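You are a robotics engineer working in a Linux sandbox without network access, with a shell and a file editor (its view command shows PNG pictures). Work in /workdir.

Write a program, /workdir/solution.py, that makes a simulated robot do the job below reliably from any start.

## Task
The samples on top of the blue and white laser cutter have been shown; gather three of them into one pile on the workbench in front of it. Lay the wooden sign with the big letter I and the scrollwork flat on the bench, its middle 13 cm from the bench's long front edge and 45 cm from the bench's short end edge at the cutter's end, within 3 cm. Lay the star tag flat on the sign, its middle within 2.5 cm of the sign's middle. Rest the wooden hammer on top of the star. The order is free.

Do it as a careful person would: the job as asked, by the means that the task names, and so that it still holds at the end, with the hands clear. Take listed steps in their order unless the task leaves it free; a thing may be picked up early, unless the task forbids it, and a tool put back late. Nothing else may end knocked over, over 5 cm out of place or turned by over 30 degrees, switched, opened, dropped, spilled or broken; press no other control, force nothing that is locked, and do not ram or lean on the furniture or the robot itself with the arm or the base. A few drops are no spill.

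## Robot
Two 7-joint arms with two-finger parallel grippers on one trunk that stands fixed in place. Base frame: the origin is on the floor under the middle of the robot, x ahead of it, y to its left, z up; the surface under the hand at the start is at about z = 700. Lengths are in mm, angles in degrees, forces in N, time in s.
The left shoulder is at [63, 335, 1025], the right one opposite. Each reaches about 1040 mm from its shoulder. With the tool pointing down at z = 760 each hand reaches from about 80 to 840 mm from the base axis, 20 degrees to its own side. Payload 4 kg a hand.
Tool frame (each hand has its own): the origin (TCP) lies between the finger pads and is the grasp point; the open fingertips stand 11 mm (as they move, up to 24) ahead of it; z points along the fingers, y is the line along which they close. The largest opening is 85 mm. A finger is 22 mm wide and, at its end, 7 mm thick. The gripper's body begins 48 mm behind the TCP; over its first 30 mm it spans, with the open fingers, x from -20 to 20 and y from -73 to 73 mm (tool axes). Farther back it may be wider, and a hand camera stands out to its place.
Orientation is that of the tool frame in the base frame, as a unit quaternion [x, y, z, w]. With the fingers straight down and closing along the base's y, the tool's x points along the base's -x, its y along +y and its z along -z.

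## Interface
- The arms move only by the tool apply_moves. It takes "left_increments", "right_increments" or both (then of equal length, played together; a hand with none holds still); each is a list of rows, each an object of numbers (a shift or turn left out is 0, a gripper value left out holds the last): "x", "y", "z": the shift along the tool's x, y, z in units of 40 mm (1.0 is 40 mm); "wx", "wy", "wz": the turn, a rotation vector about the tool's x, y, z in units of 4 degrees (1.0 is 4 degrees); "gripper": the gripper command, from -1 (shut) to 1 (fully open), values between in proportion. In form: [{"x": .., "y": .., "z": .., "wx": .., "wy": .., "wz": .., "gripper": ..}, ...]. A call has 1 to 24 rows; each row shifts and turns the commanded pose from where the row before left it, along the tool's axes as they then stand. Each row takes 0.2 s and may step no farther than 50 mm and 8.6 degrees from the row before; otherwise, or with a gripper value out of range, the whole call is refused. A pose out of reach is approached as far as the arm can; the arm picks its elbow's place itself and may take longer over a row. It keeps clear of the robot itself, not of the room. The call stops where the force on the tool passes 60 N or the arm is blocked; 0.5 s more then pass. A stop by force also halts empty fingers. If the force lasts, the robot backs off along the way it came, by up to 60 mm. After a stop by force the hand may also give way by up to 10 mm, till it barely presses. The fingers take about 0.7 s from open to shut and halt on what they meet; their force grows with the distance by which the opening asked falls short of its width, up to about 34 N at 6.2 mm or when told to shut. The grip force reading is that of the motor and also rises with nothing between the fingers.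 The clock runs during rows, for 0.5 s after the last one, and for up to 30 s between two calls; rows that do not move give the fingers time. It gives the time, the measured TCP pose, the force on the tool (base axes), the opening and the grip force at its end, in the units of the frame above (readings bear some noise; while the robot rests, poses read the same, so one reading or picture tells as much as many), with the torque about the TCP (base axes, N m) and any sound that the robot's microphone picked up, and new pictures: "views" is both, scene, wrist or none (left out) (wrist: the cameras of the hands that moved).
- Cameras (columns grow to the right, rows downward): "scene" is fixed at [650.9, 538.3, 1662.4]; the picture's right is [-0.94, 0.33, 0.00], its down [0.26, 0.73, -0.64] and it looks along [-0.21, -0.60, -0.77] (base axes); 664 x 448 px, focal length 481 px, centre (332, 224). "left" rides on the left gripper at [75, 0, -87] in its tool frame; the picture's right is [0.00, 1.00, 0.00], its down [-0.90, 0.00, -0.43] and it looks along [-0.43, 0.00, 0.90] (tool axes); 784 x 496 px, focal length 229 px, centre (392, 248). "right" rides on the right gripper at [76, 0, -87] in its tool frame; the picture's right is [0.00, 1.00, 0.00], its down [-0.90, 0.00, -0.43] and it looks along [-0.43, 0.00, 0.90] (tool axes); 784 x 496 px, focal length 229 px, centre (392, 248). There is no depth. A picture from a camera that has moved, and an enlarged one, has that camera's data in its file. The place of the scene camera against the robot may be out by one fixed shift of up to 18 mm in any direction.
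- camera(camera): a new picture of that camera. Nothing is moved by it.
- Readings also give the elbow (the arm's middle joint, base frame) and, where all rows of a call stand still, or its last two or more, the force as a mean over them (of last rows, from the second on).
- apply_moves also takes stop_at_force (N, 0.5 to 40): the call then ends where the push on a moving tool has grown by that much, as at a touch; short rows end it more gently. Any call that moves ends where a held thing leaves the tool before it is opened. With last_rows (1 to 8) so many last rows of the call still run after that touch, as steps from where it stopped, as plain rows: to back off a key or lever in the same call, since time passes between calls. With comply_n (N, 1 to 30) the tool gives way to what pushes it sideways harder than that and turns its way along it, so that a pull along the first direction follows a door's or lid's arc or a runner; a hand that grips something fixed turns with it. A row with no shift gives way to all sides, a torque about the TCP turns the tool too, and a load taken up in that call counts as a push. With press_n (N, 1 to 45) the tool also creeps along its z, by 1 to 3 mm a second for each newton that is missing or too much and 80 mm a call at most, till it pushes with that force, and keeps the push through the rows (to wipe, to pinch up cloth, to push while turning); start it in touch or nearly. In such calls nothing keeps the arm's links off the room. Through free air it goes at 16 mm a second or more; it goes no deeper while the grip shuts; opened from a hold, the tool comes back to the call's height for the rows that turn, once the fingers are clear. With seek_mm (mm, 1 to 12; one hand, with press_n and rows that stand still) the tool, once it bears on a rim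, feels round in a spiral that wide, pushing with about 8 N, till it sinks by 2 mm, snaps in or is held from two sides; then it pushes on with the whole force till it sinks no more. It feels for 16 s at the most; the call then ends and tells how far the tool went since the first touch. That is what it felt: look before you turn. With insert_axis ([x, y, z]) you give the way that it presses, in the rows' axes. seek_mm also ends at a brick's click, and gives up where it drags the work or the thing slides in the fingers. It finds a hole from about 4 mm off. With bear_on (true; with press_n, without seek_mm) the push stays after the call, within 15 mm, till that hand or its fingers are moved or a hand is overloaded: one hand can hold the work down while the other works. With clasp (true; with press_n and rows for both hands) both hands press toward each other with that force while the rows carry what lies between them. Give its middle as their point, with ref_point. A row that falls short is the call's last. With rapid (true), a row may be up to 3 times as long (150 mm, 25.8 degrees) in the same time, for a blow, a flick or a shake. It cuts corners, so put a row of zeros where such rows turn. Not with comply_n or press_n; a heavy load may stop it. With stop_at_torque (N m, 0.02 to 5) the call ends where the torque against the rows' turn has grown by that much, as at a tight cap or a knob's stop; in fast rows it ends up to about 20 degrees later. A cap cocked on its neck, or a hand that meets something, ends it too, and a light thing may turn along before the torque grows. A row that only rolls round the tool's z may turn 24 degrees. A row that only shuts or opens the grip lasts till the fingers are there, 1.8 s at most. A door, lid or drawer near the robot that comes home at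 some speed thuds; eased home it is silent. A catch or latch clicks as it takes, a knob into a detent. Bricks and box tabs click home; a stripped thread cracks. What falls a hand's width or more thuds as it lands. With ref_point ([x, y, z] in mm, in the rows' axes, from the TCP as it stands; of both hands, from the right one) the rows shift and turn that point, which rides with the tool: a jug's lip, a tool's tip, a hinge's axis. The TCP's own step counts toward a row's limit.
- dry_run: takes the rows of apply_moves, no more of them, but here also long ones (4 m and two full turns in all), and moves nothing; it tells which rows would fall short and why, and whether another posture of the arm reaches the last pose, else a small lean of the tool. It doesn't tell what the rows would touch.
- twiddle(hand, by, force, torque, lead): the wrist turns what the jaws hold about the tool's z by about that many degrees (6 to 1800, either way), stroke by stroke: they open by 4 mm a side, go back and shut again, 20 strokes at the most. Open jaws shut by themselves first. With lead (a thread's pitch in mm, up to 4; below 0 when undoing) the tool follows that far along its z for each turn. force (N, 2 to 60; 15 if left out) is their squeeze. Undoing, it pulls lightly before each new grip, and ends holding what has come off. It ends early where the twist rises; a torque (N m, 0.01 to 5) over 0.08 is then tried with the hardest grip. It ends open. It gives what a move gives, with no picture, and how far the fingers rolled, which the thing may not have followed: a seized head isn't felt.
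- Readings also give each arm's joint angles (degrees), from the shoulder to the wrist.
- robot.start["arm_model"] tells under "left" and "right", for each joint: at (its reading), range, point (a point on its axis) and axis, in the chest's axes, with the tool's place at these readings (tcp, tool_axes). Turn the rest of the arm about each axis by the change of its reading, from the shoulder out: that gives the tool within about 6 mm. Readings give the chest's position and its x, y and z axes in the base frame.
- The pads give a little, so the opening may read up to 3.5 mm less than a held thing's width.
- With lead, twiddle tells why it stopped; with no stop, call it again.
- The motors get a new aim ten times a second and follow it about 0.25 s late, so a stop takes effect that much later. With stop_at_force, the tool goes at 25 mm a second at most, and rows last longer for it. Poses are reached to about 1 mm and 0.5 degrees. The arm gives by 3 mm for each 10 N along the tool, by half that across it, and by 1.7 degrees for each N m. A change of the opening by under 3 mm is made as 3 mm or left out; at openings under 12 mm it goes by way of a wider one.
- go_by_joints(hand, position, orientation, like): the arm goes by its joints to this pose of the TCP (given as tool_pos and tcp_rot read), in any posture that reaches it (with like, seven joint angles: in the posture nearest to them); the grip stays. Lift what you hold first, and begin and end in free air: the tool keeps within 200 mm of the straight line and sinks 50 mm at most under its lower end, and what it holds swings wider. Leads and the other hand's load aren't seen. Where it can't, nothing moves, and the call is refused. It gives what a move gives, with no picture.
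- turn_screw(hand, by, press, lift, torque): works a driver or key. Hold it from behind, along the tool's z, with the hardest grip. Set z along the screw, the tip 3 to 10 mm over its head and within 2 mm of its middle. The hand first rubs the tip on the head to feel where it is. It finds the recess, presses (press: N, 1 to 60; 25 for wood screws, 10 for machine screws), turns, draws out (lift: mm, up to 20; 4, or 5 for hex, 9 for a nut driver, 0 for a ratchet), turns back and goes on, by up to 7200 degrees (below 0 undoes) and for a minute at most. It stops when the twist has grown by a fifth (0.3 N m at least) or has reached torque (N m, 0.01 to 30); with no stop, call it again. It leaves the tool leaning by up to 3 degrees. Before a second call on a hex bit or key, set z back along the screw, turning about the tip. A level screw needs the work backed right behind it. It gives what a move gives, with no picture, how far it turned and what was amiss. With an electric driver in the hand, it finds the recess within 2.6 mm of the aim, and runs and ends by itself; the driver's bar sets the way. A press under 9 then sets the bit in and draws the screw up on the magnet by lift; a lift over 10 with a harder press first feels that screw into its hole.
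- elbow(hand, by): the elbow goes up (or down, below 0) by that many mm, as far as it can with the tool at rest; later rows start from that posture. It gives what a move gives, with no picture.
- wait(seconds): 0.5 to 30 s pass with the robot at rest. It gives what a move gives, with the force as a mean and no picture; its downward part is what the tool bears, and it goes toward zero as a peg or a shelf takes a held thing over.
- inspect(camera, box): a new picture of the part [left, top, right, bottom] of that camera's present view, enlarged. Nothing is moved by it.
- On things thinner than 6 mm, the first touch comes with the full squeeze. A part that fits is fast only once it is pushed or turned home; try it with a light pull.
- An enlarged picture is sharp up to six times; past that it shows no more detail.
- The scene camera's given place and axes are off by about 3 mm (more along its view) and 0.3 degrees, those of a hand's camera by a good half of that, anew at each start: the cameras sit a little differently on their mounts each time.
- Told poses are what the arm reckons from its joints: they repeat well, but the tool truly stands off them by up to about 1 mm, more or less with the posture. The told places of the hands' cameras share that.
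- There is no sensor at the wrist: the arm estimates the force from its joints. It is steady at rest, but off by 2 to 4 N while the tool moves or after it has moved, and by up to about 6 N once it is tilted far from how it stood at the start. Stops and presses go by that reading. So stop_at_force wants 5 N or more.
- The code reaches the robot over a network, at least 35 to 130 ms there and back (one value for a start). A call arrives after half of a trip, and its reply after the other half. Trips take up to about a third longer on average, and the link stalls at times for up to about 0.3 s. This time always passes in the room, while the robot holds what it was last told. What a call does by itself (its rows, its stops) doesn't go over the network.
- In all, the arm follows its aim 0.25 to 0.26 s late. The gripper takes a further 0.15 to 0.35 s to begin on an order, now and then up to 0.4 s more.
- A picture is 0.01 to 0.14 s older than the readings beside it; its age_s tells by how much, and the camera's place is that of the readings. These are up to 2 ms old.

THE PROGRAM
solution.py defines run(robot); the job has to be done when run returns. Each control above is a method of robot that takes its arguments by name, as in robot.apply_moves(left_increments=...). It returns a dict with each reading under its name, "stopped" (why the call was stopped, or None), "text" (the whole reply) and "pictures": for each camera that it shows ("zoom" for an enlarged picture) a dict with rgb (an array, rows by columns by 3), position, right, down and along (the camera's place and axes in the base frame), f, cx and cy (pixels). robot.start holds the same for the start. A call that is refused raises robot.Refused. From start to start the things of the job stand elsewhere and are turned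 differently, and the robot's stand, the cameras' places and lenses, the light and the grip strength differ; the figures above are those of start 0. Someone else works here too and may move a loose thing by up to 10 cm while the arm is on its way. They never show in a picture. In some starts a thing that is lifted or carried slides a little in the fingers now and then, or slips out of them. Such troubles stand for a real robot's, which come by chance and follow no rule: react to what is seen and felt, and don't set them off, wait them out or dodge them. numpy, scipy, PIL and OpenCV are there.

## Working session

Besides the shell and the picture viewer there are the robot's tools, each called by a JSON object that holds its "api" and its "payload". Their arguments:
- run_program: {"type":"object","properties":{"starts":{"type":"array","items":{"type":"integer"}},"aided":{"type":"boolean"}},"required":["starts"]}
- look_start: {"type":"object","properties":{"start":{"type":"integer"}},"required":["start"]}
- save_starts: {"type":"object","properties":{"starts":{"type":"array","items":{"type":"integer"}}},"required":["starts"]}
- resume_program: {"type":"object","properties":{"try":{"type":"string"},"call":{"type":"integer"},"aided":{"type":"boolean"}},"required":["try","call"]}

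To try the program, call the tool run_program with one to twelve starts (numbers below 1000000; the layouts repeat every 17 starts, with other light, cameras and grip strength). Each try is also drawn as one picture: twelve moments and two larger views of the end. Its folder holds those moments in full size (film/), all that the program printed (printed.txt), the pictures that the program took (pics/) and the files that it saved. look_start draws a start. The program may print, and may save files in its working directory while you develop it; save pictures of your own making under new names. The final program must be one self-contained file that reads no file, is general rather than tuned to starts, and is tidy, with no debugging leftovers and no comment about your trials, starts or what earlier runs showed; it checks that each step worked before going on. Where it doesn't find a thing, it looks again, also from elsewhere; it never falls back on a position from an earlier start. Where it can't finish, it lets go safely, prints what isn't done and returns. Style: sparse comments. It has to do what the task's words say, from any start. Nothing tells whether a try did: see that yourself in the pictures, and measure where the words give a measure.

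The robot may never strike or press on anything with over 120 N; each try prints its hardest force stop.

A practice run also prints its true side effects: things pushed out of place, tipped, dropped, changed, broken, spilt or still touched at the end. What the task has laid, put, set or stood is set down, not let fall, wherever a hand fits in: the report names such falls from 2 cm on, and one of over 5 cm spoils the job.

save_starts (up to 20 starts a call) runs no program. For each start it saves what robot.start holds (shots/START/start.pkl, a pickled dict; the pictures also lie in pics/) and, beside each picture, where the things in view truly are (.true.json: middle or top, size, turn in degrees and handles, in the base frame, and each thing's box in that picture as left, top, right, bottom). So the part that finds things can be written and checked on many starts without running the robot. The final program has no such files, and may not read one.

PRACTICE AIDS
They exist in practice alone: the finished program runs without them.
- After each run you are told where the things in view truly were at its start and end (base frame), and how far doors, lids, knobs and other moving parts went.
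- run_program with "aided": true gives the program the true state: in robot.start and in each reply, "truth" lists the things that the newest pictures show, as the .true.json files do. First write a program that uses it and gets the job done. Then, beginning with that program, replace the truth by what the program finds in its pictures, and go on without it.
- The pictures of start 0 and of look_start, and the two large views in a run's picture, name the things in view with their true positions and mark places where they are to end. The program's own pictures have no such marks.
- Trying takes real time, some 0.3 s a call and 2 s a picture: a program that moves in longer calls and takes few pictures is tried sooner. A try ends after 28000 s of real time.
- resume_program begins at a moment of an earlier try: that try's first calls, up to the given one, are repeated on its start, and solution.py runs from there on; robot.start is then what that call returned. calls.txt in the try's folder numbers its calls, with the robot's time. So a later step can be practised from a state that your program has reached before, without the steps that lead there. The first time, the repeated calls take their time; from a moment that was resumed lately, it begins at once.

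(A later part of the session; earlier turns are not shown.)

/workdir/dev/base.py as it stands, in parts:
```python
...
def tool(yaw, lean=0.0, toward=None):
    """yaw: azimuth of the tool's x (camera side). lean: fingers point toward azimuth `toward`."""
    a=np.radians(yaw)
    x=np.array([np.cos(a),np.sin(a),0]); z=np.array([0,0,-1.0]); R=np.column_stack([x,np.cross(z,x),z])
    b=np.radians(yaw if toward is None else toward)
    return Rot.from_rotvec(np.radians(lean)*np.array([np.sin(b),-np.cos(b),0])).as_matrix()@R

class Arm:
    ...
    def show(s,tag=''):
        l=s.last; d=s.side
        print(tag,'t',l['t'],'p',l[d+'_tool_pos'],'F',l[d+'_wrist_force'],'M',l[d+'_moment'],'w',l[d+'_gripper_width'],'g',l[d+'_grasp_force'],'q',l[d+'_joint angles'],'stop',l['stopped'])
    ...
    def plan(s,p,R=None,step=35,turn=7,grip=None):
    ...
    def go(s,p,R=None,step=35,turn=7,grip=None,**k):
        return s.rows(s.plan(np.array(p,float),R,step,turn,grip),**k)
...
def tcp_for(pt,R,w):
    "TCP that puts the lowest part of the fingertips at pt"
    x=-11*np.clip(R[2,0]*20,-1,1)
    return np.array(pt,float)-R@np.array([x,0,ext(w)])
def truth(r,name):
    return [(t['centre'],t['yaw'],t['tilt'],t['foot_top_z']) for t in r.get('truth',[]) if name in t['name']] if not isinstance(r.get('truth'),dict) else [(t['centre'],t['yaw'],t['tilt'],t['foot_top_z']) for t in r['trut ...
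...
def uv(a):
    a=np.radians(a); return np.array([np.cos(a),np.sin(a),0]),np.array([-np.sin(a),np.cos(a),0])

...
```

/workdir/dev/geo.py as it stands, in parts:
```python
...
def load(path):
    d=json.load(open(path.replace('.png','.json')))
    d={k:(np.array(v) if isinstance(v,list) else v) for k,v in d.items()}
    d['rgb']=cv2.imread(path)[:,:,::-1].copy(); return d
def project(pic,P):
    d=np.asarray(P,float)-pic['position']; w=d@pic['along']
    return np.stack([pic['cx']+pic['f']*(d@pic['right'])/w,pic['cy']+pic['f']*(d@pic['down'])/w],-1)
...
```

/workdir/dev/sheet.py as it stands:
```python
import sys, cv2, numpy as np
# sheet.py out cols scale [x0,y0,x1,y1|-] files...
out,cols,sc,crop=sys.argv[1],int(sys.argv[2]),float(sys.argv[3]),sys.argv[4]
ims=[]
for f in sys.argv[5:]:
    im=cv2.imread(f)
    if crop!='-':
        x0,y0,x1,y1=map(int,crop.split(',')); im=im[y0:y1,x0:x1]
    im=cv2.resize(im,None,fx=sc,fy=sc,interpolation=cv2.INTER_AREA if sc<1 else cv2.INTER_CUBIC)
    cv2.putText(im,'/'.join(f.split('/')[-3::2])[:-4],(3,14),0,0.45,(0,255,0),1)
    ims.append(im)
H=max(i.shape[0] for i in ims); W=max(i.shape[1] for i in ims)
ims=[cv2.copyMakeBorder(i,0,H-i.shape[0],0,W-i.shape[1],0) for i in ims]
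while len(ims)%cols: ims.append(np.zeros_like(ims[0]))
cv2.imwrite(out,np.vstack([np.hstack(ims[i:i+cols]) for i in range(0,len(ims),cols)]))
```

{"api": "run_program", "payload": {"starts": [3,20], "aided": true}}

```text
start 3: the program ran to its end; ended at 269 s after 234 calls; force stops 0; side effects: monogram sign was let fall 4 cm into its place; picture: runs/006_start3/film.png
truly, at the start (base frame, mm): monogram sign middle [669.0, 99.0, 951.0], turned -90.0 degrees; bench front top [310.0, -570.0, 700.0], turned -90.0 degrees; star tag middle [601.0, -174.0, 951.0], turned -90.0 degrees; wooden hammer middle [626.0, 317.0, 959.0], turned 105.0 degrees; laser power switch middle [590.0, -273.0, 952.0], turned to 11.0 degrees (shut -11.0, open 11.0); beam ready key middle [627.0, -239.0, 954.0], slid to -0.0 (shut 0.0, open 3.0); test pulse key middle [627.0, -287.0, 954.0], slid to -0.0 (shut 0.0, open 3.0); pumpkin tag middle [690.0, -75.0, 951.0], turned -90.0 degrees; spider cutout middle [698.0, -59.0, 957.0], turned -36.0 degrees; spider cutout middle [697.0, -63.0, 954.0], turned -38.0 degrees; tube current knob middle [665.0, -289.0, 959.0], turned to 81.0 degrees (shut 0.0, open 270.0); laser lid middle [672.0, 153.0, 945.0], turned to -0.0 degrees (shut 0.0, open 100.0)
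truly, at the end (base frame, mm): monogram sign middle [647.0, 101.0, 951.0], turned -74.0 degrees; bench front top [310.0, -570.0, 700.0], turned -90.0 degrees; star tag middle [591.0, -168.0, 951.0], turned -92.0 degrees; wooden hammer middle [634.0, 308.0, 959.0], turned 106.0 degrees; beam ready key middle [627.0, -239.0, 954.0], slid to -0.0 (shut 0.0, open 3.0); laser power switch middle [590.0, -273.0, 952.0], turned to 11.0 degrees (shut -11.0, open 11.0); test pulse key middle [627.0, -287.0, 954.0], slid to -0.0 (shut 0.0, open 3.0); pumpkin tag middle [690.0, -75.0, 951.0], turned -90.0 degrees; tube current knob middle [665.0, -289.0, 959.0], turned to 81.0 degrees (shut 0.0, open 270.0); spider cutout middle [697.0, -63.0, 954.0], turned -38.0 degrees; spider cutout middle [698.0, -59.0, 957.0], turned -36.0 degrees; heart tag middle [737.0, -192.0, 960.0], turned -90.0 degrees; heart tag middle [739.0, -186.0, 957.0], turned -87.0 degrees; heart tag middle [739.0, -186.0, 954.0], turned -87.0 degrees; heart tag middle [740.0, -186.0, 951.0], turned -87.0 degrees; laser lid middle [672.0, 153.0, 945.0], turned to -0.0 degrees (shut 0.0, open 100.0)
truly, parts that move: laser power switch turns from -11 (shut) to 11 (open) degrees: 11 at the start, 11 to 11 on the way, 11 at the end; beam ready key slides from 0 (shut) to 3 (open) mm: -0 at the start, -0 to -0 on the way, -0 at the end; test pulse key slides from 0 (shut) to 3 (open) mm: -0 at the start, -0 to -0 on the way, -0 at the end; tube current knob turns from 0 (shut) to 270 (open) degrees: 81 at the start, 81 to 81 on the way, 81 at the end; laser lid turns from 0 (shut) to 100 (open) degrees: -0 at the start, -0 to -0 on the way, -0 at the end
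sign dz -0.4 Fz 4.4 | shut dz -0.5 Fz 5.8 w 27.6 g 18.1 | 27.2/17 27.2/17 27.2/17 27.2/17 27.2/16 27.2/17 27.2/17 27.2/17 27.2/18 27.2/17 27.2/17 shift [-1 -4 -7] yaw 3 tilt 9
sign dz -0.2 Fz 4.4 | shut dz -0.5 Fz 4.8 w 27.2 g 16.9 | 26.8/17 25.2/15 25.2/14 25.2/14 25.2/15 25.2/14 25.2/14 25.2/15 25.2/14 25.2/14 25.2/15 shift [-5 -4 -8] yaw 4 tilt 10
sign dz -0.3 Fz 3.8 | shut dz -0.4 Fz 3.9 w 27.6 g 17.5 | 27.2/18 27.2/17 27.2/16 27.2/17 27.2/17 27.2/17 27.2/17 27.2/17 27.2/16 27.2/17 27.2/17 shift [-1 -3 -7] yaw 3 tilt 9
sign dz -0.4 Fz 3.4 | shut dz -0.2 Fz 3.8 w 27.6 g 17.0 | 27.2/17 26.8/16 26.8/16 26.8/17 26.8/16 26.8/16 26.8/16 26.8/16 26.8/17 26.8/17 26.8/16 shift [-1 -4 -7] yaw 4 tilt 10
sign dz -0.2 Fz 4.6 | shut dz -0.3 Fz 5.8 w 27.2 g 16.8 | 27.2/16 26.8/16 26.8/16 26.8/16 20.4/0 LOST t5.5 h65 (: the held thing left the tool; )
hammer dz 0.0 Fz 0.8 | shut dz -3.1 Fz 3.1 w 23.2 g 28.3 | 23.2/28 23.2/28 23.2/28 23.2/28 23.2/28 23.2/28 23.2/28 23.2/28 23.2/28 23.2/27 23.2/27 shift [7 2 3] yaw 0 tilt 0
hammer dz -1.2 Fz 0.5 | shut dz -3.4 Fz 0.5 w 23.2 g 27.6 | 23.2/28 23.2/28 23.2/28 23.2/28 23.2/28 23.2/28 23.2/27 23.2/27 23.2/28 23.2/28 23.2/27 shift [8 2 3] yaw 1 tilt 0
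star dz -0.2 Fz 2.7 | shut dz 0.2 Fz 4.5 w 80.8 g 15.7 | 80.8/17 77.2/0 LOST t2.1 h33 (): the held thing left the tool;)
star dz -0.2 Fz 2.1 | shut dz 0.2 Fz 5.6 w 80.8 g 18.0 | 80.8/18 80.8/18 80.8/18 80.8/17 80.8/18 80.8/18 80.8/18 80.8/17 80.8/18 80.8/18 80.8/17 shift [-1  2  0] yaw 0 tilt 0
star dz -0.2 Fz 2.0 | shut dz 0.0 Fz 4.4 w 80.8 g 16.7 | 80.8/16 80.8/16 80.8/16 79.6/15 79.6/15 79.6/16 79.6/16 79.6/16 79.6/16 79.6/16 79.6/15 shift [-4  2 -2] yaw -1 tilt 6
star dz -0.1 Fz 4.7 | shut dz 0.2 Fz 5.0 w 80.8 g 16.2 | 80.8/16 80.8/16 80.8/16 80.8/15 80.8/16 80.8/16 80.8/16 80.8/16 80.8/16 80.8/16 80.8/16 shift [ 0  2 -1] yaw 0 tilt 1
star dz -0.3 Fz 1.1 | shut dz 0.1 Fz 4.2 w 80.8 g 16.2 | 80.8/16 80.8/16 80.8/16 80.8/16 80.8/16 80.8/16 80.8/16 80.8/16 80.8/15 80.8/16 80.8/16 shift [0 2 0] yaw 0 tilt 0
star dz -0.4 Fz 1.4 | shut dz 0.2 Fz 5.6 w 80.8 g 15.0 | 80.8/16 80.8/15 80.8/16 80.8/16 80.8/15 80.8/15 80.8/15 80.8/15 80.8/15 80.8/16 80.8/15 shift [0 1 1] yaw 0 tilt 0

start 20: the program ran to its end; ended at 301 s after 253 calls; force stops 0; side effects: none; picture: runs/006_start20/film.png
truly, at the start (base frame, mm): monogram sign middle [669.0, 99.0, 951.0], turned -90.0 degrees; bench front top [310.0, -570.0, 700.0], turned -90.0 degrees; star tag middle [601.0, -174.0, 951.0], turned -90.0 degrees; wooden hammer middle [626.0, 317.0, 959.0], turned 105.0 degrees; laser power switch middle [590.0, -273.0, 952.0], turned to 11.0 degrees (shut -11.0, open 11.0); beam ready key middle [627.0, -239.0, 954.0], slid to -0.0 (shut 0.0, open 3.0); pumpkin tag middle [690.0, -75.0, 951.0], turned -90.0 degrees; test pulse key middle [627.0, -287.0, 954.0], slid to -0.0 (shut 0.0, open 3.0); spider cutout middle [698.0, -59.0, 957.0], turned -36.0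 degrees; spider cutout middle [697.0, -63.0, 954.0], turned -38.0 degrees; tube current knob middle [665.0, -289.0, 959.0], turned to 81.0 degrees (shut 0.0, open 270.0); heart tag middle [737.0, -192.0, 960.0], turned -90.0 degrees; heart tag middle [739.0, -186.0, 957.0], turned -87.0 degrees; heart tag middle [739.0, -186.0, 954.0], turned -87.0 degrees; heart tag middle [740.0, -186.0, 951.0], turned -87.0 degrees; laser lid middle [672.0, 153.0, 945.0], turned to -0.0 degrees (shut 0.0, open 100.0)
truly, at the end (base frame, mm): monogram sign middle [654.0, 104.0, 951.0], turned -80.0 degrees; bench front top [310.0, -570.0, 700.0], turned -90.0 degrees; star tag middle [590.0, -169.0, 951.0], turned -92.0 degrees; wooden hammer middle [633.0, 310.0, 959.0], turned 107.0 degrees; beam ready key middle [627.0, -239.0, 954.0], slid to -0.0 (shut 0.0, open 3.0); laser power switch middle [590.0, -273.0, 952.0], turned to 11.0 degrees (shut -11.0, open 11.0); test pulse key middle [627.0, -287.0, 954.0], slid to -0.0 (shut 0.0, open 3.0); pumpkin tag middle [690.0, -75.0, 951.0], turned -90.0 degrees; tube current knob middle [665.0, -289.0, 959.0], turned to 81.0 degrees (shut 0.0, open 270.0); spider cutout middle [697.0, -63.0, 954.0], turned -38.0 degrees; spider cutout middle [698.0, -59.0, 957.0], turned -36.0 degrees; heart tag middle [737.0, -192.0, 960.0], turned -90.0 degrees; heart tag middle [739.0, -186.0, 957.0], turned -87.0 degrees; heart tag middle [739.0, -186.0, 954.0], turned -87.0 degrees; heart tag middle [740.0, -186.0, 951.0], turned -87.0 degrees; laser lid middle [672.0, 153.0, 945.0], turned to -0.0 degrees (shut 0.0, open 100.0)
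truly, parts that move: laser power switch turns from -11 (shut) to 11 (open) degrees: 11 at the start, 11 to 11 on the way, 11 at the end; beam ready key slides from 0 (shut) to 3 (open) mm: -0 at the start, -0 to -0 on the way, -0 at the end; test pulse key slides from 0 (shut) to 3 (open) mm: -0 at the start, -0 to -0 on the way, -0 at the end; tube current knob turns from 0 (shut) to 270 (open) degrees: 81 at the start, 81 to 81 on the way, 81 at the end; laser lid turns from 0 (shut) to 100 (open) degrees: -0 at the start, -0 to -0 on the way, -0 at the end
sign dz -0.5 Fz 5.6 | shut dz -0.2 Fz 6.2 w 27.9 g 19.5 | 27.5/19 27.5/20 27.5/20 27.5/19 27.5/20 27.5/19 27.5/20 27.5/19 27.5/19 27.5/19 27.5/19 shift [ 0 -2 -1] yaw 2 tilt 2
sign dz -0.4 Fz 7.6 | shut dz -0.3 Fz 9.7 w 27.5 g 19.7 | 27.5/20 27.3/20 27.3/20 27.3/20 27.3/19 27.3/19 27.3/19 27.3/19 27.3/20 27.3/20 27.3/19 shift [-1 -2 -2] yaw 2 tilt 3
sign dz -0.2 Fz 3.1 | shut dz -0.2 Fz 4.7 w 27.3 g 19.7 | 27.3/19 27.3/19 27.3/19 27.3/20 27.3/19 27.3/19 27.3/19 27.3/19 27.3/19 27.3/19 27.3/19 shift [-2 -2 -2] yaw 2 tilt 3
sign dz -0.3 Fz 5.3 | shut dz -0.2 Fz 6.9 w 27.5 g 20.0 | 27.5/19 27.5/19 27.5/19 27.5/20 27.5/19 27.5/20 27.5/20 27.5/19 27.5/20 27.5/20 27.5/20 shift [-2 -2 -2] yaw 2 tilt 3
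sign dz -0.4 Fz 4.5 | shut dz -0.4 Fz 6.3 w 27.5 g 20.0 | 27.3/20 27.3/20 27.3/20 27.3/19 27.3/19 27.3/19 27.3/19 27.3/20 27.3/19 27.3/19 27.3/19 shift [-1 -1 -2] yaw 2 tilt 3
hammer dz 0.0 Fz 3.8 | shut dz -3.5 Fz 2.7 w 23.1 g 20.8 | 23.1/21 23.1/21 23.1/20 23.1/21 23.1/21 23.1/21 23.1/21 23.1/21 23.1/21 23.1/20 23.1/20 shift [7 2 3] yaw 1 tilt 0
hammer dz -1.4 Fz 2.9 | shut dz -3.4 Fz 3.3 w 23.1 g 20.7 | 23.1/20 23.1/21 23.1/21 23.1/20 23.1/21 23.1/21 23.1/20 23.1/21 23.1/21 23.1/21 23.1/21 shift [7 3 3] yaw 1 tilt 0
star dz 0.0 Fz 3.5 | shut dz 0.4 Fz 5.5 w 80.7 g 20.8 | 80.7/21 80.7/20 80.7/20 80.7/20 80.7/21 80.7/21 80.7/21 80.7/20 80.7/21 80.7/21 80.7/21 shift [0 0 0] yaw 0 tilt 0
star dz -0.3 Fz 5.3 | shut dz 0.3 Fz 8.1 w 80.7 g 20.4 | 80.7/21 80.7/20 80.7/20 80.7/20 80.7/20 80.7/20 80.7/20 80.7/20 80.7/20 80.7/20 80.7/20 shift [0 1 0] yaw 0 tilt 0
star dz -0.3 Fz 4.1 | shut dz 0.2 Fz 6.5 w 80.7 g 6.3 | 80.7/6 80.7/6 80.7/5 80.7/6 80.7/5 80.7/5 80.7/5 80.7/6 80.7/5 80.7/6 80.7/6 shift [-1  1  0] yaw -1 tilt 1
star dz 0.0 Fz 4.7 | shut dz 0.5 Fz 6.1 w 80.7 g 19.3 | 80.7/19 80.7/19 80.7/19 80.7/19 80.7/19 80.7/19 80.7/19 80.7/19 80.7/19 80.7/20 80.7/19 shift [0 1 0] yaw 0 tilt 0
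star dz -0.2 Fz 6.2 | shut dz 0.0 Fz 8.2 w 80.3 g 5.6 | 80.3/6 80.3/6 80.3/5 80.3/6 80.3/5 80.3/5 80.3/5 80.3/6 80.3/5 80.3/5 80.3/5 shift [-1  1  0] yaw 0 tilt 1
star dz -0.2 Fz 5.8 | shut dz 0.3 Fz 7.5 w 80.3 g 5.3 | 80.3/5 80.3/5 80.3/5 80.3/4 80.3/5 80.3/5 80.3/5 80.3/5 80.3/4 80.3/5 80.3/4 shift [-1  1  0] yaw 0 tilt 0
```

```bash
cd /workdir; cat dev/base.py > solution.py; cat >> solution.py <<'E'

def run(robot):
    L=Arm(robot,'left'); Rr=Arm(robot,'right')
    robot.inspect(camera='left',box=[262,250,522,400]); robot.inspect(camera='right',box=[262,250,522,400])
    Rr.go([400,-400,1180],tool(90)); L.last=Rr.last
    L.go([480,150,1180],tool(-90))
    t=truth(robot.start,'sign')[0]; c=t[0]
    L.go([c[0]-10,c[1],1150],tool(0,10)); L.go([c[0]-10,c[1],1150],tool(0,10))
    robot.inspect(camera='left',box=[272,110,512,265])
    t=truth(robot.start,'hammer')[0]; c=t[0]
    L.go([c[0],c[1]-30,1150],tool(t[1]-90,5)); L.go([c[0],c[1]-30,1150],tool(t[1]-90,5))
    robot.camera(camera='left')
    robot.inspect(camera='left',box=[272,80,512,250])
    u,v=uv(t[1])
    for s in (80,30,-20,-70):
        p=tcp_for(np.array([c[0],c[1],968.])+u*s+v*7,tool(0),0)
        L.go(p+[0,0,15],tool(0),grip=-1); L.go(p-[0,0,15],step=2,stop_at_force=5); print(s,(L.p-p)[2]); L.go(p+[0,0,15])
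    L.go([400,150,1050],tool(0),grip=1)
    for yaw,lean in ((0,0),(30,25),(60,25),(90,25),(120,25),(90,12),(0,12),(-30,12)):
        u,v=uv(yaw); R=tool(yaw,lean); p=tcp_for(np.array([310,150,720.])+47*u,R,27)
        L.go([360,150,1000],R); print(yaw,lean,robot.dry_run(left_increments=L.plan(p,R,100,30))['text'][:200]); L.go(p,R); 
        print('   err',np.round(L.p-p,1),L.last['left_joint angles'],L.last['left_elbow'],L.last['stopped'])
    L.go([360,150,1000]); L.go([330,480,1100],tool(0)); L.show('park'); Rr.last=L.last
    Rr.go([400,-100,1050],tool(45))
    for yaw,lean in ((30,30),(60,30),(90,30),(120,30),(0,0)):
        u,v=uv(yaw); R=tool(yaw,lean); p=tcp_for(np.array([310,150,720.])-20*u,R,81)
        Rr.go([360,100,1000],R); print(yaw,lean,robot.dry_run(right_increments=Rr.plan(p,R,100,30))['text'][:200]); Rr.go(p,R); 
        print('   err',np.round(Rr.p-p,1),Rr.last['right_joint angles'],Rr.last['right_elbow'],Rr.last['stopped'])
    r=robot.dry_run(right_increments=[{'z':-1}]); print(r)
E
```

```text
(no output)
```

{"api": "run_program", "payload": {"starts": [3], "aided": true}}

```text
start 3: the program ran to its end; ended at 110 s after 67 calls; force stops 0; side effects: none; picture: runs/007_start3/film.png
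truly, at the start (base frame, mm): monogram sign middle [669.0, 99.0, 951.0], turned -90.0 degrees; bench front top [310.0, -570.0, 700.0], turned -90.0 degrees; star tag middle [601.0, -174.0, 951.0], turned -90.0 degrees; wooden hammer middle [626.0, 317.0, 959.0], turned 105.0 degrees; laser power switch middle [590.0, -273.0, 952.0], turned to 11.0 degrees (shut -11.0, open 11.0); beam ready key middle [627.0, -239.0, 954.0], slid to -0.0 (shut 0.0, open 3.0); test pulse key middle [627.0, -287.0, 954.0], slid to -0.0 (shut 0.0, open 3.0); pumpkin tag middle [690.0, -75.0, 951.0], turned -90.0 degrees; spider cutout middle [698.0, -59.0, 957.0], turned -36.0 degrees; spider cutout middle [697.0, -63.0, 954.0], turned -38.0 degrees; tube current knob middle [665.0, -289.0, 959.0], turned to 81.0 degrees (shut 0.0, open 270.0); laser lid middle [672.0, 153.0, 945.0], turned to -0.0 degrees (shut 0.0, open 100.0)
truly, at the end (base frame, mm): monogram sign middle [669.0, 99.0, 951.0], turned -90.0 degrees; bench front top [310.0, -570.0, 700.0], turned -90.0 degrees; star tag middle [601.0, -174.0, 951.0], turned -90.0 degrees; wooden hammer middle [603.0, 295.0, 959.0], turned 106.0 degrees; laser lid middle [672.0, 153.0, 945.0], turned to -0.0 degrees (shut 0.0, open 100.0)
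truly, parts that move: laser power switch turns from -11 (shut) to 11 (open) degrees: 11 at the start, 11 to 11 on the way, 11 at the end; beam ready key slides from 0 (shut) to 3 (open) mm: -0 at the start, -0 to -0 on the way, -0 at the end; test pulse key slides from 0 (shut) to 3 (open) mm: -0 at the start, -0 to -0 on the way, -0 at the end; tube current knob turns from 0 (shut) to 270 (open) degrees: 81 at the start, 81 to 81 on the way, 81 at the end; laser lid turns from 0 (shut) to 100 (open) degrees: -0 at the start, -0 to -0 on the way, -0 at the end
2 every row is in reach
   err [-1.6  1.8  0.2] [44.9, 37.3, 10.9, 135.2, -22.4, -1.5, -14.0] [245.0, 153.0, 1359.1] None
-30 12 every row is in reach
   err [ 0.7  0.5 -0.2] [34.8, 37.3, -1.3, 135.1, -26.0, -4.9, 20.5] [271.9, 189.0, 1359.9] None
park t 78.5 p [330.5, 479.2, 1101.6] F [1.2, -1.0, 0.4] M [0.25, 0.4, -0.17] w 85.2 g 0.1 q [40.9, -5.3, 65.1, 98.4, 5.1, 83.7, 23.7] stop None
30 30 every row is in reach
   err [-0.5  1.6  0.5] [60.6, 51.2, -21.7, 113.9, 103.0, 36.9, -138.5] [224.8, -47.8, 1290.1] None
60 30 every row is in reach
   err [-0.8  1.9  0.3] [31.9, 59.8, -47.0, 120.3, 124.5, 41.3, -110.6] [371.2, -146.0, 1240.9] None
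90 30 every row is in reach
   err [ 1.3  0.2 -1.1] [17.1, 64.1, -52.4, 115.2, 113.2, 24.2, -58.3] [421.9, -226.9, 1212.9] None
120 30 every row is in reach
   err [-1.  -1.  -0.8] [7.8, 78.9, -70.2, 100.1, 70.0, 40.8, 22.5] [469.0, -284.1, 1112.0] None
0 0 every row is in reach
   err [ 0.7  0.  -0.2] [42.7, 59.8, -39.4, 87.0, 45.8, 50.5, -98.5] [330.1, -89.8, 1239.8] None
{'stopped': None, 'text': 'every row is in reach', 'every row is in reach': '', 'truth': [{'name': 'monogram sign', 'centre': [669.0, 99.0, 951.0], 'size': [201.0, 155.0, 3.0], 'yaw': -90.0, 'tilt': 0, 'foot_top_z': [950.0, 953.0]}, {'name': 'bench front', 'top': [310.0, -570.0, 700.0], 'size': [2240.0, 240.0], 'yaw': -90.0}, {'name': 'star tag', 'centre': [601.0, -174.0, 951.0], 'size': [153.0, 150.0, 3.0], 'yaw': -90.0, 'tilt': 0, 'foot_top_z': [950.0, 953.0]}, {'name': 'wooden hammer', 'centre': [603.0, 295.0, 959.0], 'size': [191.0, 99.0, 18.0], 'yaw': 106.0, 'tilt': 0, 'foot_top_z': [950.0, 968.0]}, {'name': 'board scrap', 'centre': [483.0, 184.0, 701.0], 'size': [32.0, 30.0, 3.0], 'yaw': -90.0, 'tilt': 0, 'foot_top_z': [700.0, 703.0]}, {'name': 'spare lead', 'centre': [486.0, 200.0, 703.0], 'corners': [[496.0, 303.0, 702.0], [496.0, 303.0, 702.0], [448.0, 113.0, 702.0], [468.0, 120.0, 702.0]], 'top_z': 705.0}, {'name': 'board scrap', 'centre': [485.0, -132.0, 701.0], 'size': [23.0, 22.0, 3.0], 'yaw': -90.0, 'tilt': 0, 'foot_top_z': [700.0, 703.0]}, {'name': 'white string', 'centre': [489.0, 447.0, 701.0], 'corners': [[498.0, 371.0, 701.0], [492.0, 525.0, 701.0], [492.0, 525.0, 701.0], [498.0, 371.0, 701.0]], 'top_z': 701.0}, {'name': 'laser lid', 'centre': [672.0, 153.0, 945.0], 'handles': [[521.0, 150.0, 910.0]], 'moves': 'turns', 'axis': [0.0, 1.0, 0.0], 'pivot': [874.0, 50.0, 950.0], 'now': -0.0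, 'shut_open': [0.0, 100.0]}], 'pictures': {}}
```

```bash
cd /workdir; head -20 runs/007_start3/printed.txt | cut -c1-200; P=runs/007_start3/pics; ls $P | grep png | tr '\n' ' '; python3 dev/sheet.py view/a.png 2 1.0 - $(ls $P/*zoom.png)
```

```text
80 -6.334028589551053
30 -14.73402858955103
-20 -14.834028589551053
-70 -15.23402858955103
0 0 every row is in reach
   err [-0.4 -0.4 -0.6] [36.9, 38.3, 7.6, 126.0, -15.9, 16.7, -15.7] [272.0, 177.1, 1355.0] None
30 25 every row is in reach
   err [-0.  1. -0.] [77.6, 46.2, 36.3, 138.5, 7.0, -2.3, -88.5] [132.0, 32.1, 1313.1] None
60 25 every row is in reach
   err [-0.7 -0.7  0.5] [77.3, 47.0, 37.5, 130.5, -9.2, 17.6, -98.7] [135.2, 29.0, 1309.1] None
90 25 every row is in reach
   err [-0.2  0.  -0.5] [75.5, 50.0, 41.9, 124.0, -21.9, 34.3, -110.3] [147.8, 17.1, 1292.0] None
120 25 every row is in reach
   err [-1.1  1.1  0.8] [72.8, 53.3, 47.6, 119.9, -33.5, 49.2, -122.8] [167.9, 7.1, 1271.9] None
90 12 every row is in reach
   err [-1.7  1.6  0.8] [62.2, 41.5, 34.4, 132.7, -33.6, 21.9, -91.3] [196.8, 84.0, 1336.9] None
0 12 every row is in reach
   err [-1.6  1.8  0.2] [44.9, 37.3, 10.9, 135.2, -22.4, -1.5, -14.0] [245.0, 153.0, 1359.1] None
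-30 12 every row is in reach
   err [ 0.7  0.5 -0.2] [34.8, 37.3, -1.3, 135.1, -26.0, -4.9, 20.5] [271.9, 189.0, 1359.9] None
000_left.png 000_right.png 000_scene.png 001_zoom.png 002_zoom.png 008_zoom.png 012_left.png 013_zoom.png 
```

View /workdir/view/a.png

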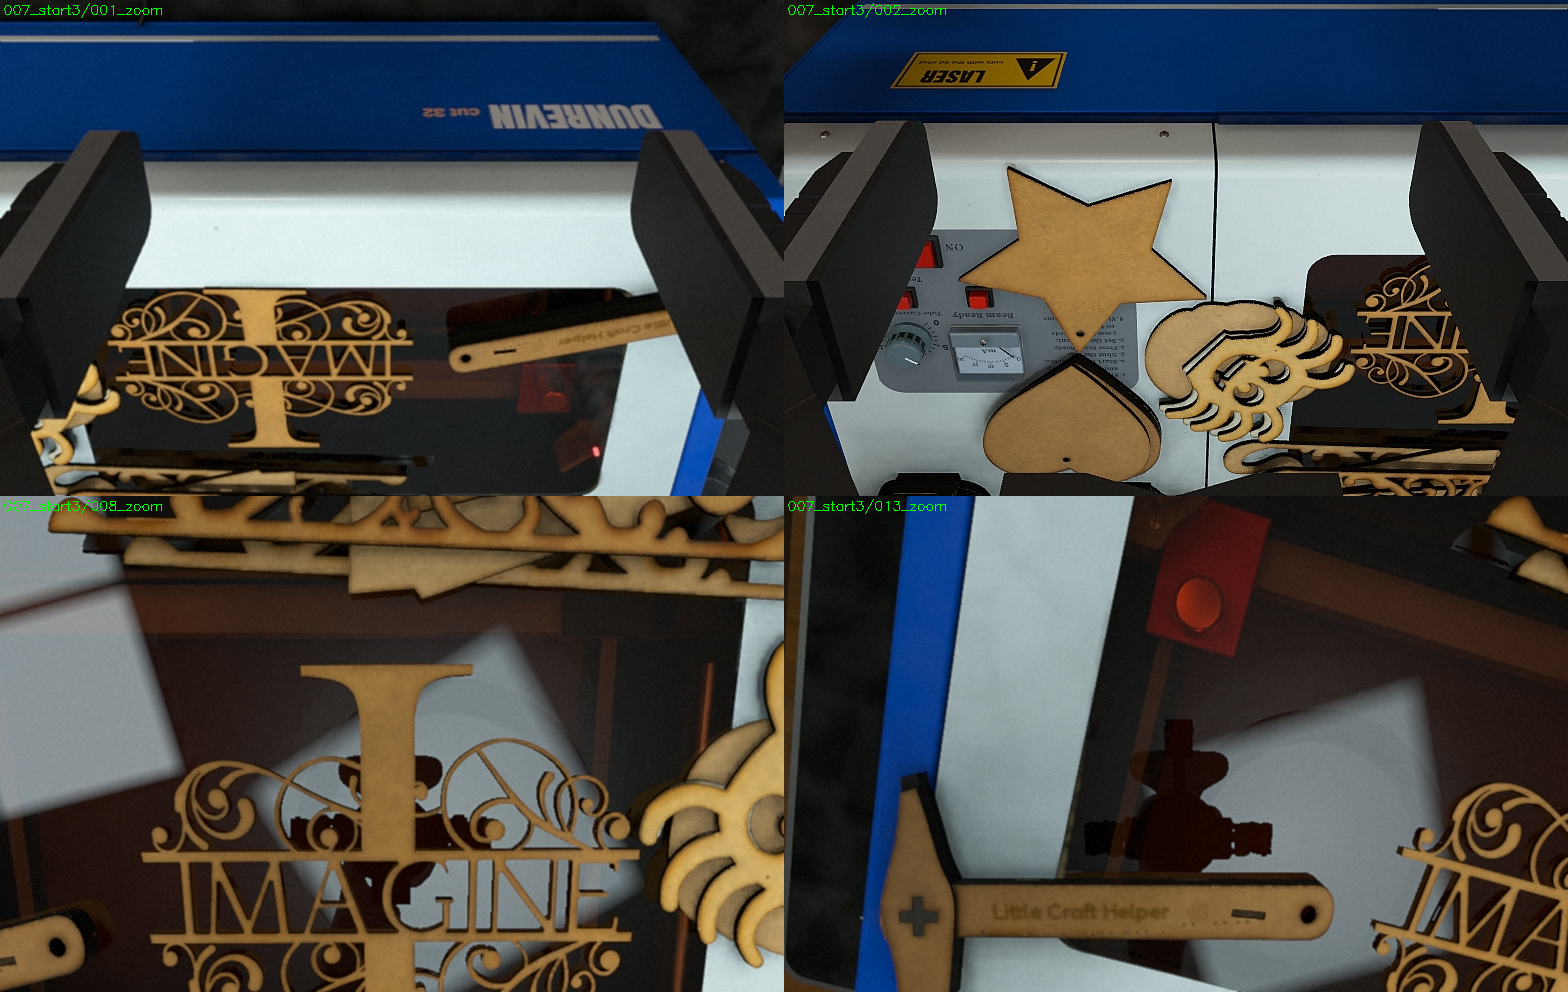

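```bash
cd /workdir; python3 - <<'E'
import sys; sys.path.insert(0,'dev')
from geo import *
def rectyaw(pic,c,z,yaw,hx,hy,res):
    a=np.radians(yaw); u=np.array([np.cos(a),np.sin(a)]); v=np.array([-np.sin(a),np.cos(a)])
    gx=(np.arange(int(2*hx/res))+0.5)*res-hx; gy=hy-(np.arange(int(2*hy/res))+0.5)*res
    X,Y=np.meshgrid(gx,gy); P=np.array(c)+X[...,None]*u+Y[...,None]*v
    uv=project(pic,np.concatenate([P,np.full_like(X,z)[...,None]],-1)).astype(np.float32)-0.5
    im=cv2.remap(pic['rgb'],uv[...,0],uv[...,1],cv2.INTER_CUBIC)
    ov=im.copy()
    for t in range(-120,121,10):
        px=int(round((t+hx)/res-0.5)); py=int(round((hy-t)/res-0.5))
        cv2.line(ov,(px,0),(px,5000),(0,255,255),1); cv2.line(ov,(0,py),(5000,py),(0,255,255),1)
    im=cv2.addWeighted(im,0.8,ov,0.2,0)
    for t in range(-120,121,10):
        px=int(round((t+hx)/res-0.5)); py=int(round((hy-t)/res-0.5))
        cv2.putText(im,str(t),(px-10,12),0,0.4,(0,255,0),1); cv2.putText(im,str(t),(0,py+4),0,0.4,(0,255,0),1)
    return im
a=rectyaw(load('runs/007_start3/pics/013_zoom.png'),(626,317),968,105,110,60,0.16)
p=load('runs/007_start3/pics/008_zoom.png')
b=rectyaw(p,(669,99),953,-90,110,85,0.16)[:740]
cv2.imwrite('view/a.png',np.vstack([a,b])[:,:,::-1])
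E
```

```text
(no output)
```

View /workdir/view/a.png

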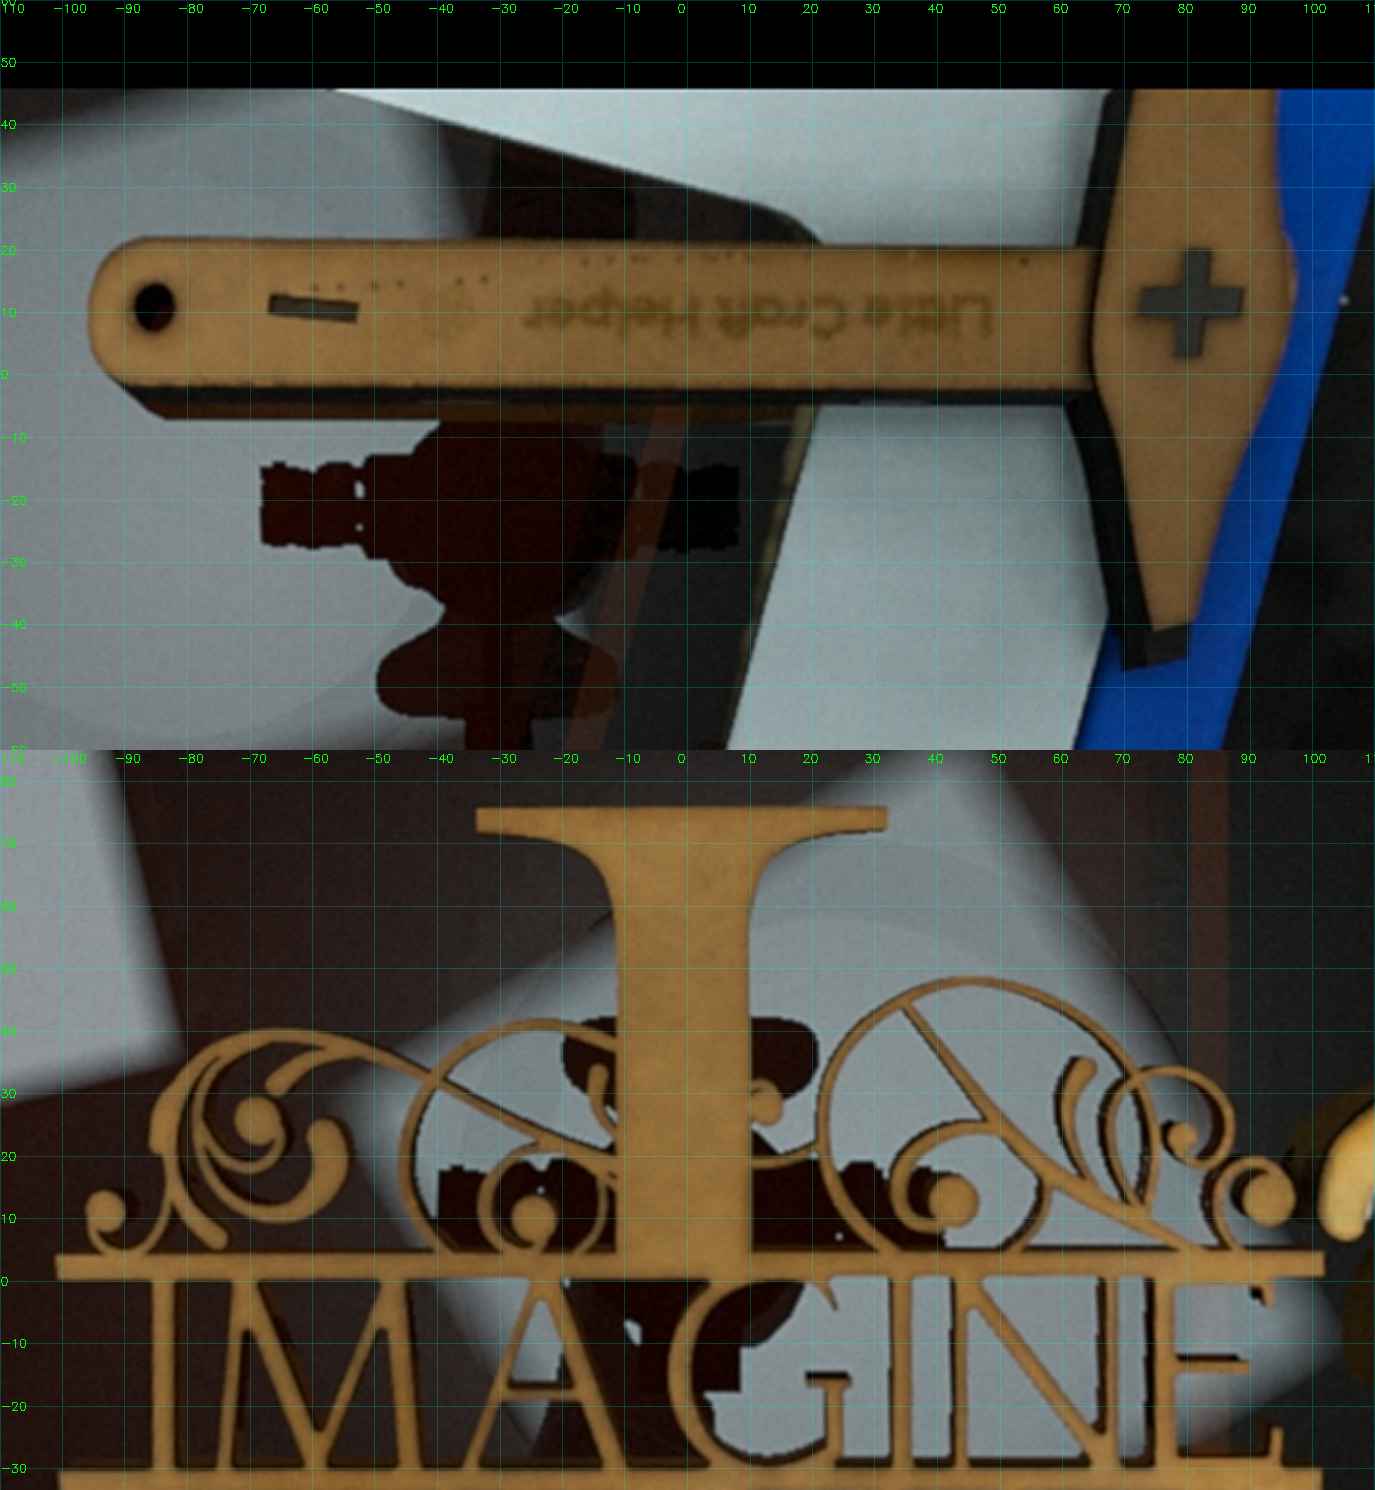

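```bash
cd /workdir; cat >> dev/geo.py <<'E'
def rectyaw(pic,c,z,yaw,hx,hy,res):
    a=np.radians(yaw); u=np.array([np.cos(a),np.sin(a)]); v=np.array([-np.sin(a),np.cos(a)])
    gx=(np.arange(int(2*hx/res))+0.5)*res-hx; gy=hy-(np.arange(int(2*hy/res))+0.5)*res
    X,Y=np.meshgrid(gx,gy); P=np.array(c)+X[...,None]*u+Y[...,None]*v
    uv=project(pic,np.concatenate([P,np.full_like(X,z)[...,None]],-1)).astype(np.float32)-0.5
    im=cv2.remap(pic['rgb'],uv[...,0],uv[...,1],cv2.INTER_CUBIC)
    ov=im.copy()
    for t in range(-120,121,10):
        px=int(round((t+hx)/res-0.5)); py=int(round((hy-t)/res-0.5))
        cv2.line(ov,(px,0),(px,5000),(0,255,255),1); cv2.line(ov,(0,py),(5000,py),(0,255,255),1)
    im=cv2.addWeighted(im,0.8,ov,0.2,0)
    for t in range(-120,121,10):
        px=int(round((t+hx)/res-0.5)); py=int(round((hy-t)/res-0.5))
        cv2.putText(im,str(t),(px-10,12),0,0.4,(0,255,0),1); cv2.putText(im,str(t),(0,py+4),0,0.4,(0,255,0),1)
    return im
E
python3 - <<'E'
import sys; sys.path.insert(0,'dev')
from geo import *
a=rectyaw(load('runs/007_start3/pics/012_left.png'),(626,317),968,105,110,65,0.25)
b=rectyaw(load('runs/002_start0/pics/011_left.png'),(700,221),968,29,110,65,0.25)
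cv2.imwrite('view/a.png',np.vstack([a,b])[:,:,::-1])
E
```

```text
(no output)
```

View /workdir/view/a.png

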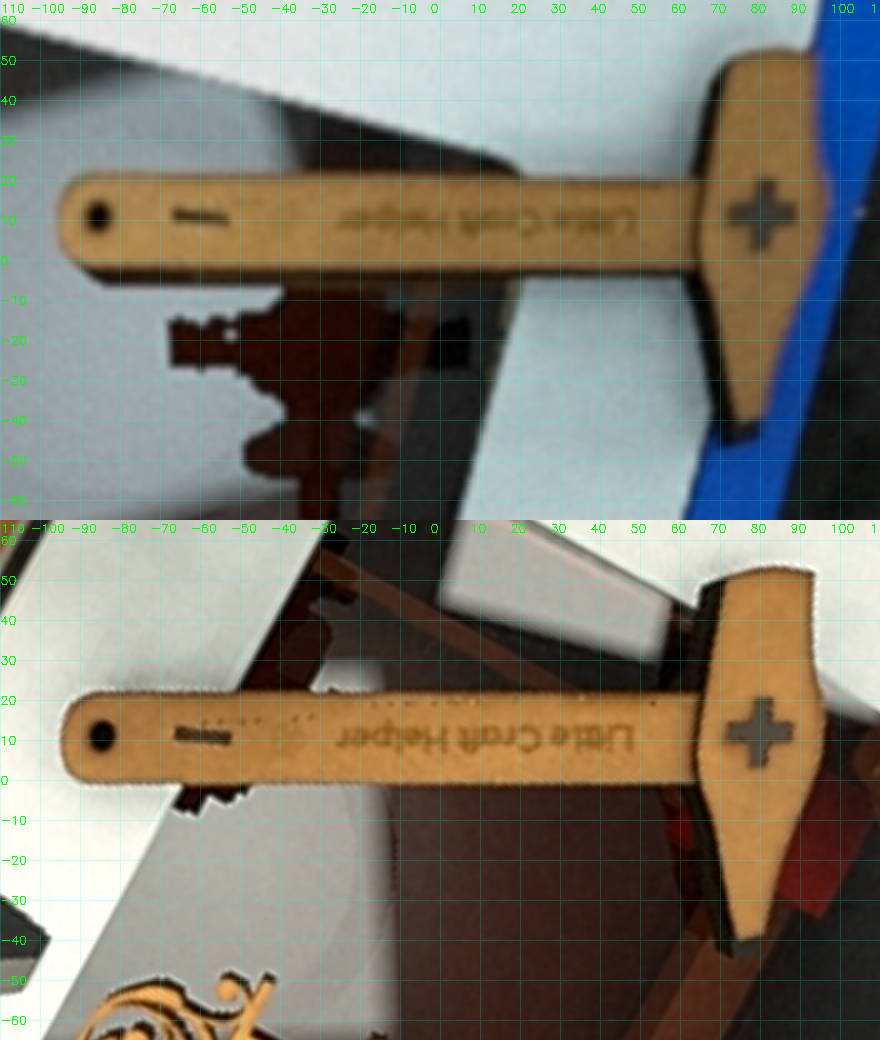

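```bash
cd /workdir; python3 - <<'E'
import sys,pickle; sys.path.insert(0,'dev')
from geo import *
from scipy.spatial.transform import Rotation as Rot
ims=[]
for s in range(17):
    st=pickle.load(open(f'shots/{s}/start.pkl','rb')); o=''
    for h in ('left','right'):
        R=Rot.from_quat(st[h+'_tcp_rot']).as_matrix(); p=st['pictures'][h]
        o+=' %s %s'%(np.round(R.T@(p['position']-st[h+'_tool_pos']),1),np.round(R.T@p['along'],3))
        if s<8:
            im=p['rgb'][265:345,270:515].copy(); ims.append(cv2.resize(im,None,fx=2,fy=2))
    if s<8: print(s,o,st['left_gripper_width'])
cv2.imwrite('view/a.png',np.vstack([np.hstack(ims[i:i+4]) for i in range(0,16,4)])[:,:,::-1])
E
```

```text
0  [ 75.    0.5 -87.6] [-0.431  0.001  0.902] [ 75.3  -0.5 -87.3] [-0.43   0.001  0.903] 85.1
1  [ 74.4   0.4 -88.2] [-0.433 -0.     0.902] [ 75.5  -0.9 -87.7] [-0.432 -0.001  0.902] 85.1
2  [ 74.9  -0.4 -87.9] [-0.431 -0.     0.903] [ 75.7   0.6 -87.9] [-0.43  -0.     0.903] 85.2
3  [ 74.4  -0.4 -87.9] [-0.43  -0.001  0.903] [ 75.7   0.5 -88.1] [-0.43  -0.     0.903] 85.2
4  [ 74.6   0.  -87.9] [-0.43   0.     0.903] [ 75.7  -0.3 -87.6] [-0.431 -0.     0.902] 85.2
5  [ 76.    0.3 -87.9] [-0.432  0.     0.902] [ 74.1  -0.3 -88. ] [-0.431  0.     0.902] 85.3
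6  [ 75.2  -0.3 -88.2] [-0.429 -0.001  0.903] [ 74.5   0.5 -87.5] [-0.43  -0.001  0.903] 85.3
7  [ 76.    0.1 -87.8] [-0.43  -0.001  0.903] [ 74.1  -0.1 -87.7] [-0.43   0.     0.903] 85.1
```

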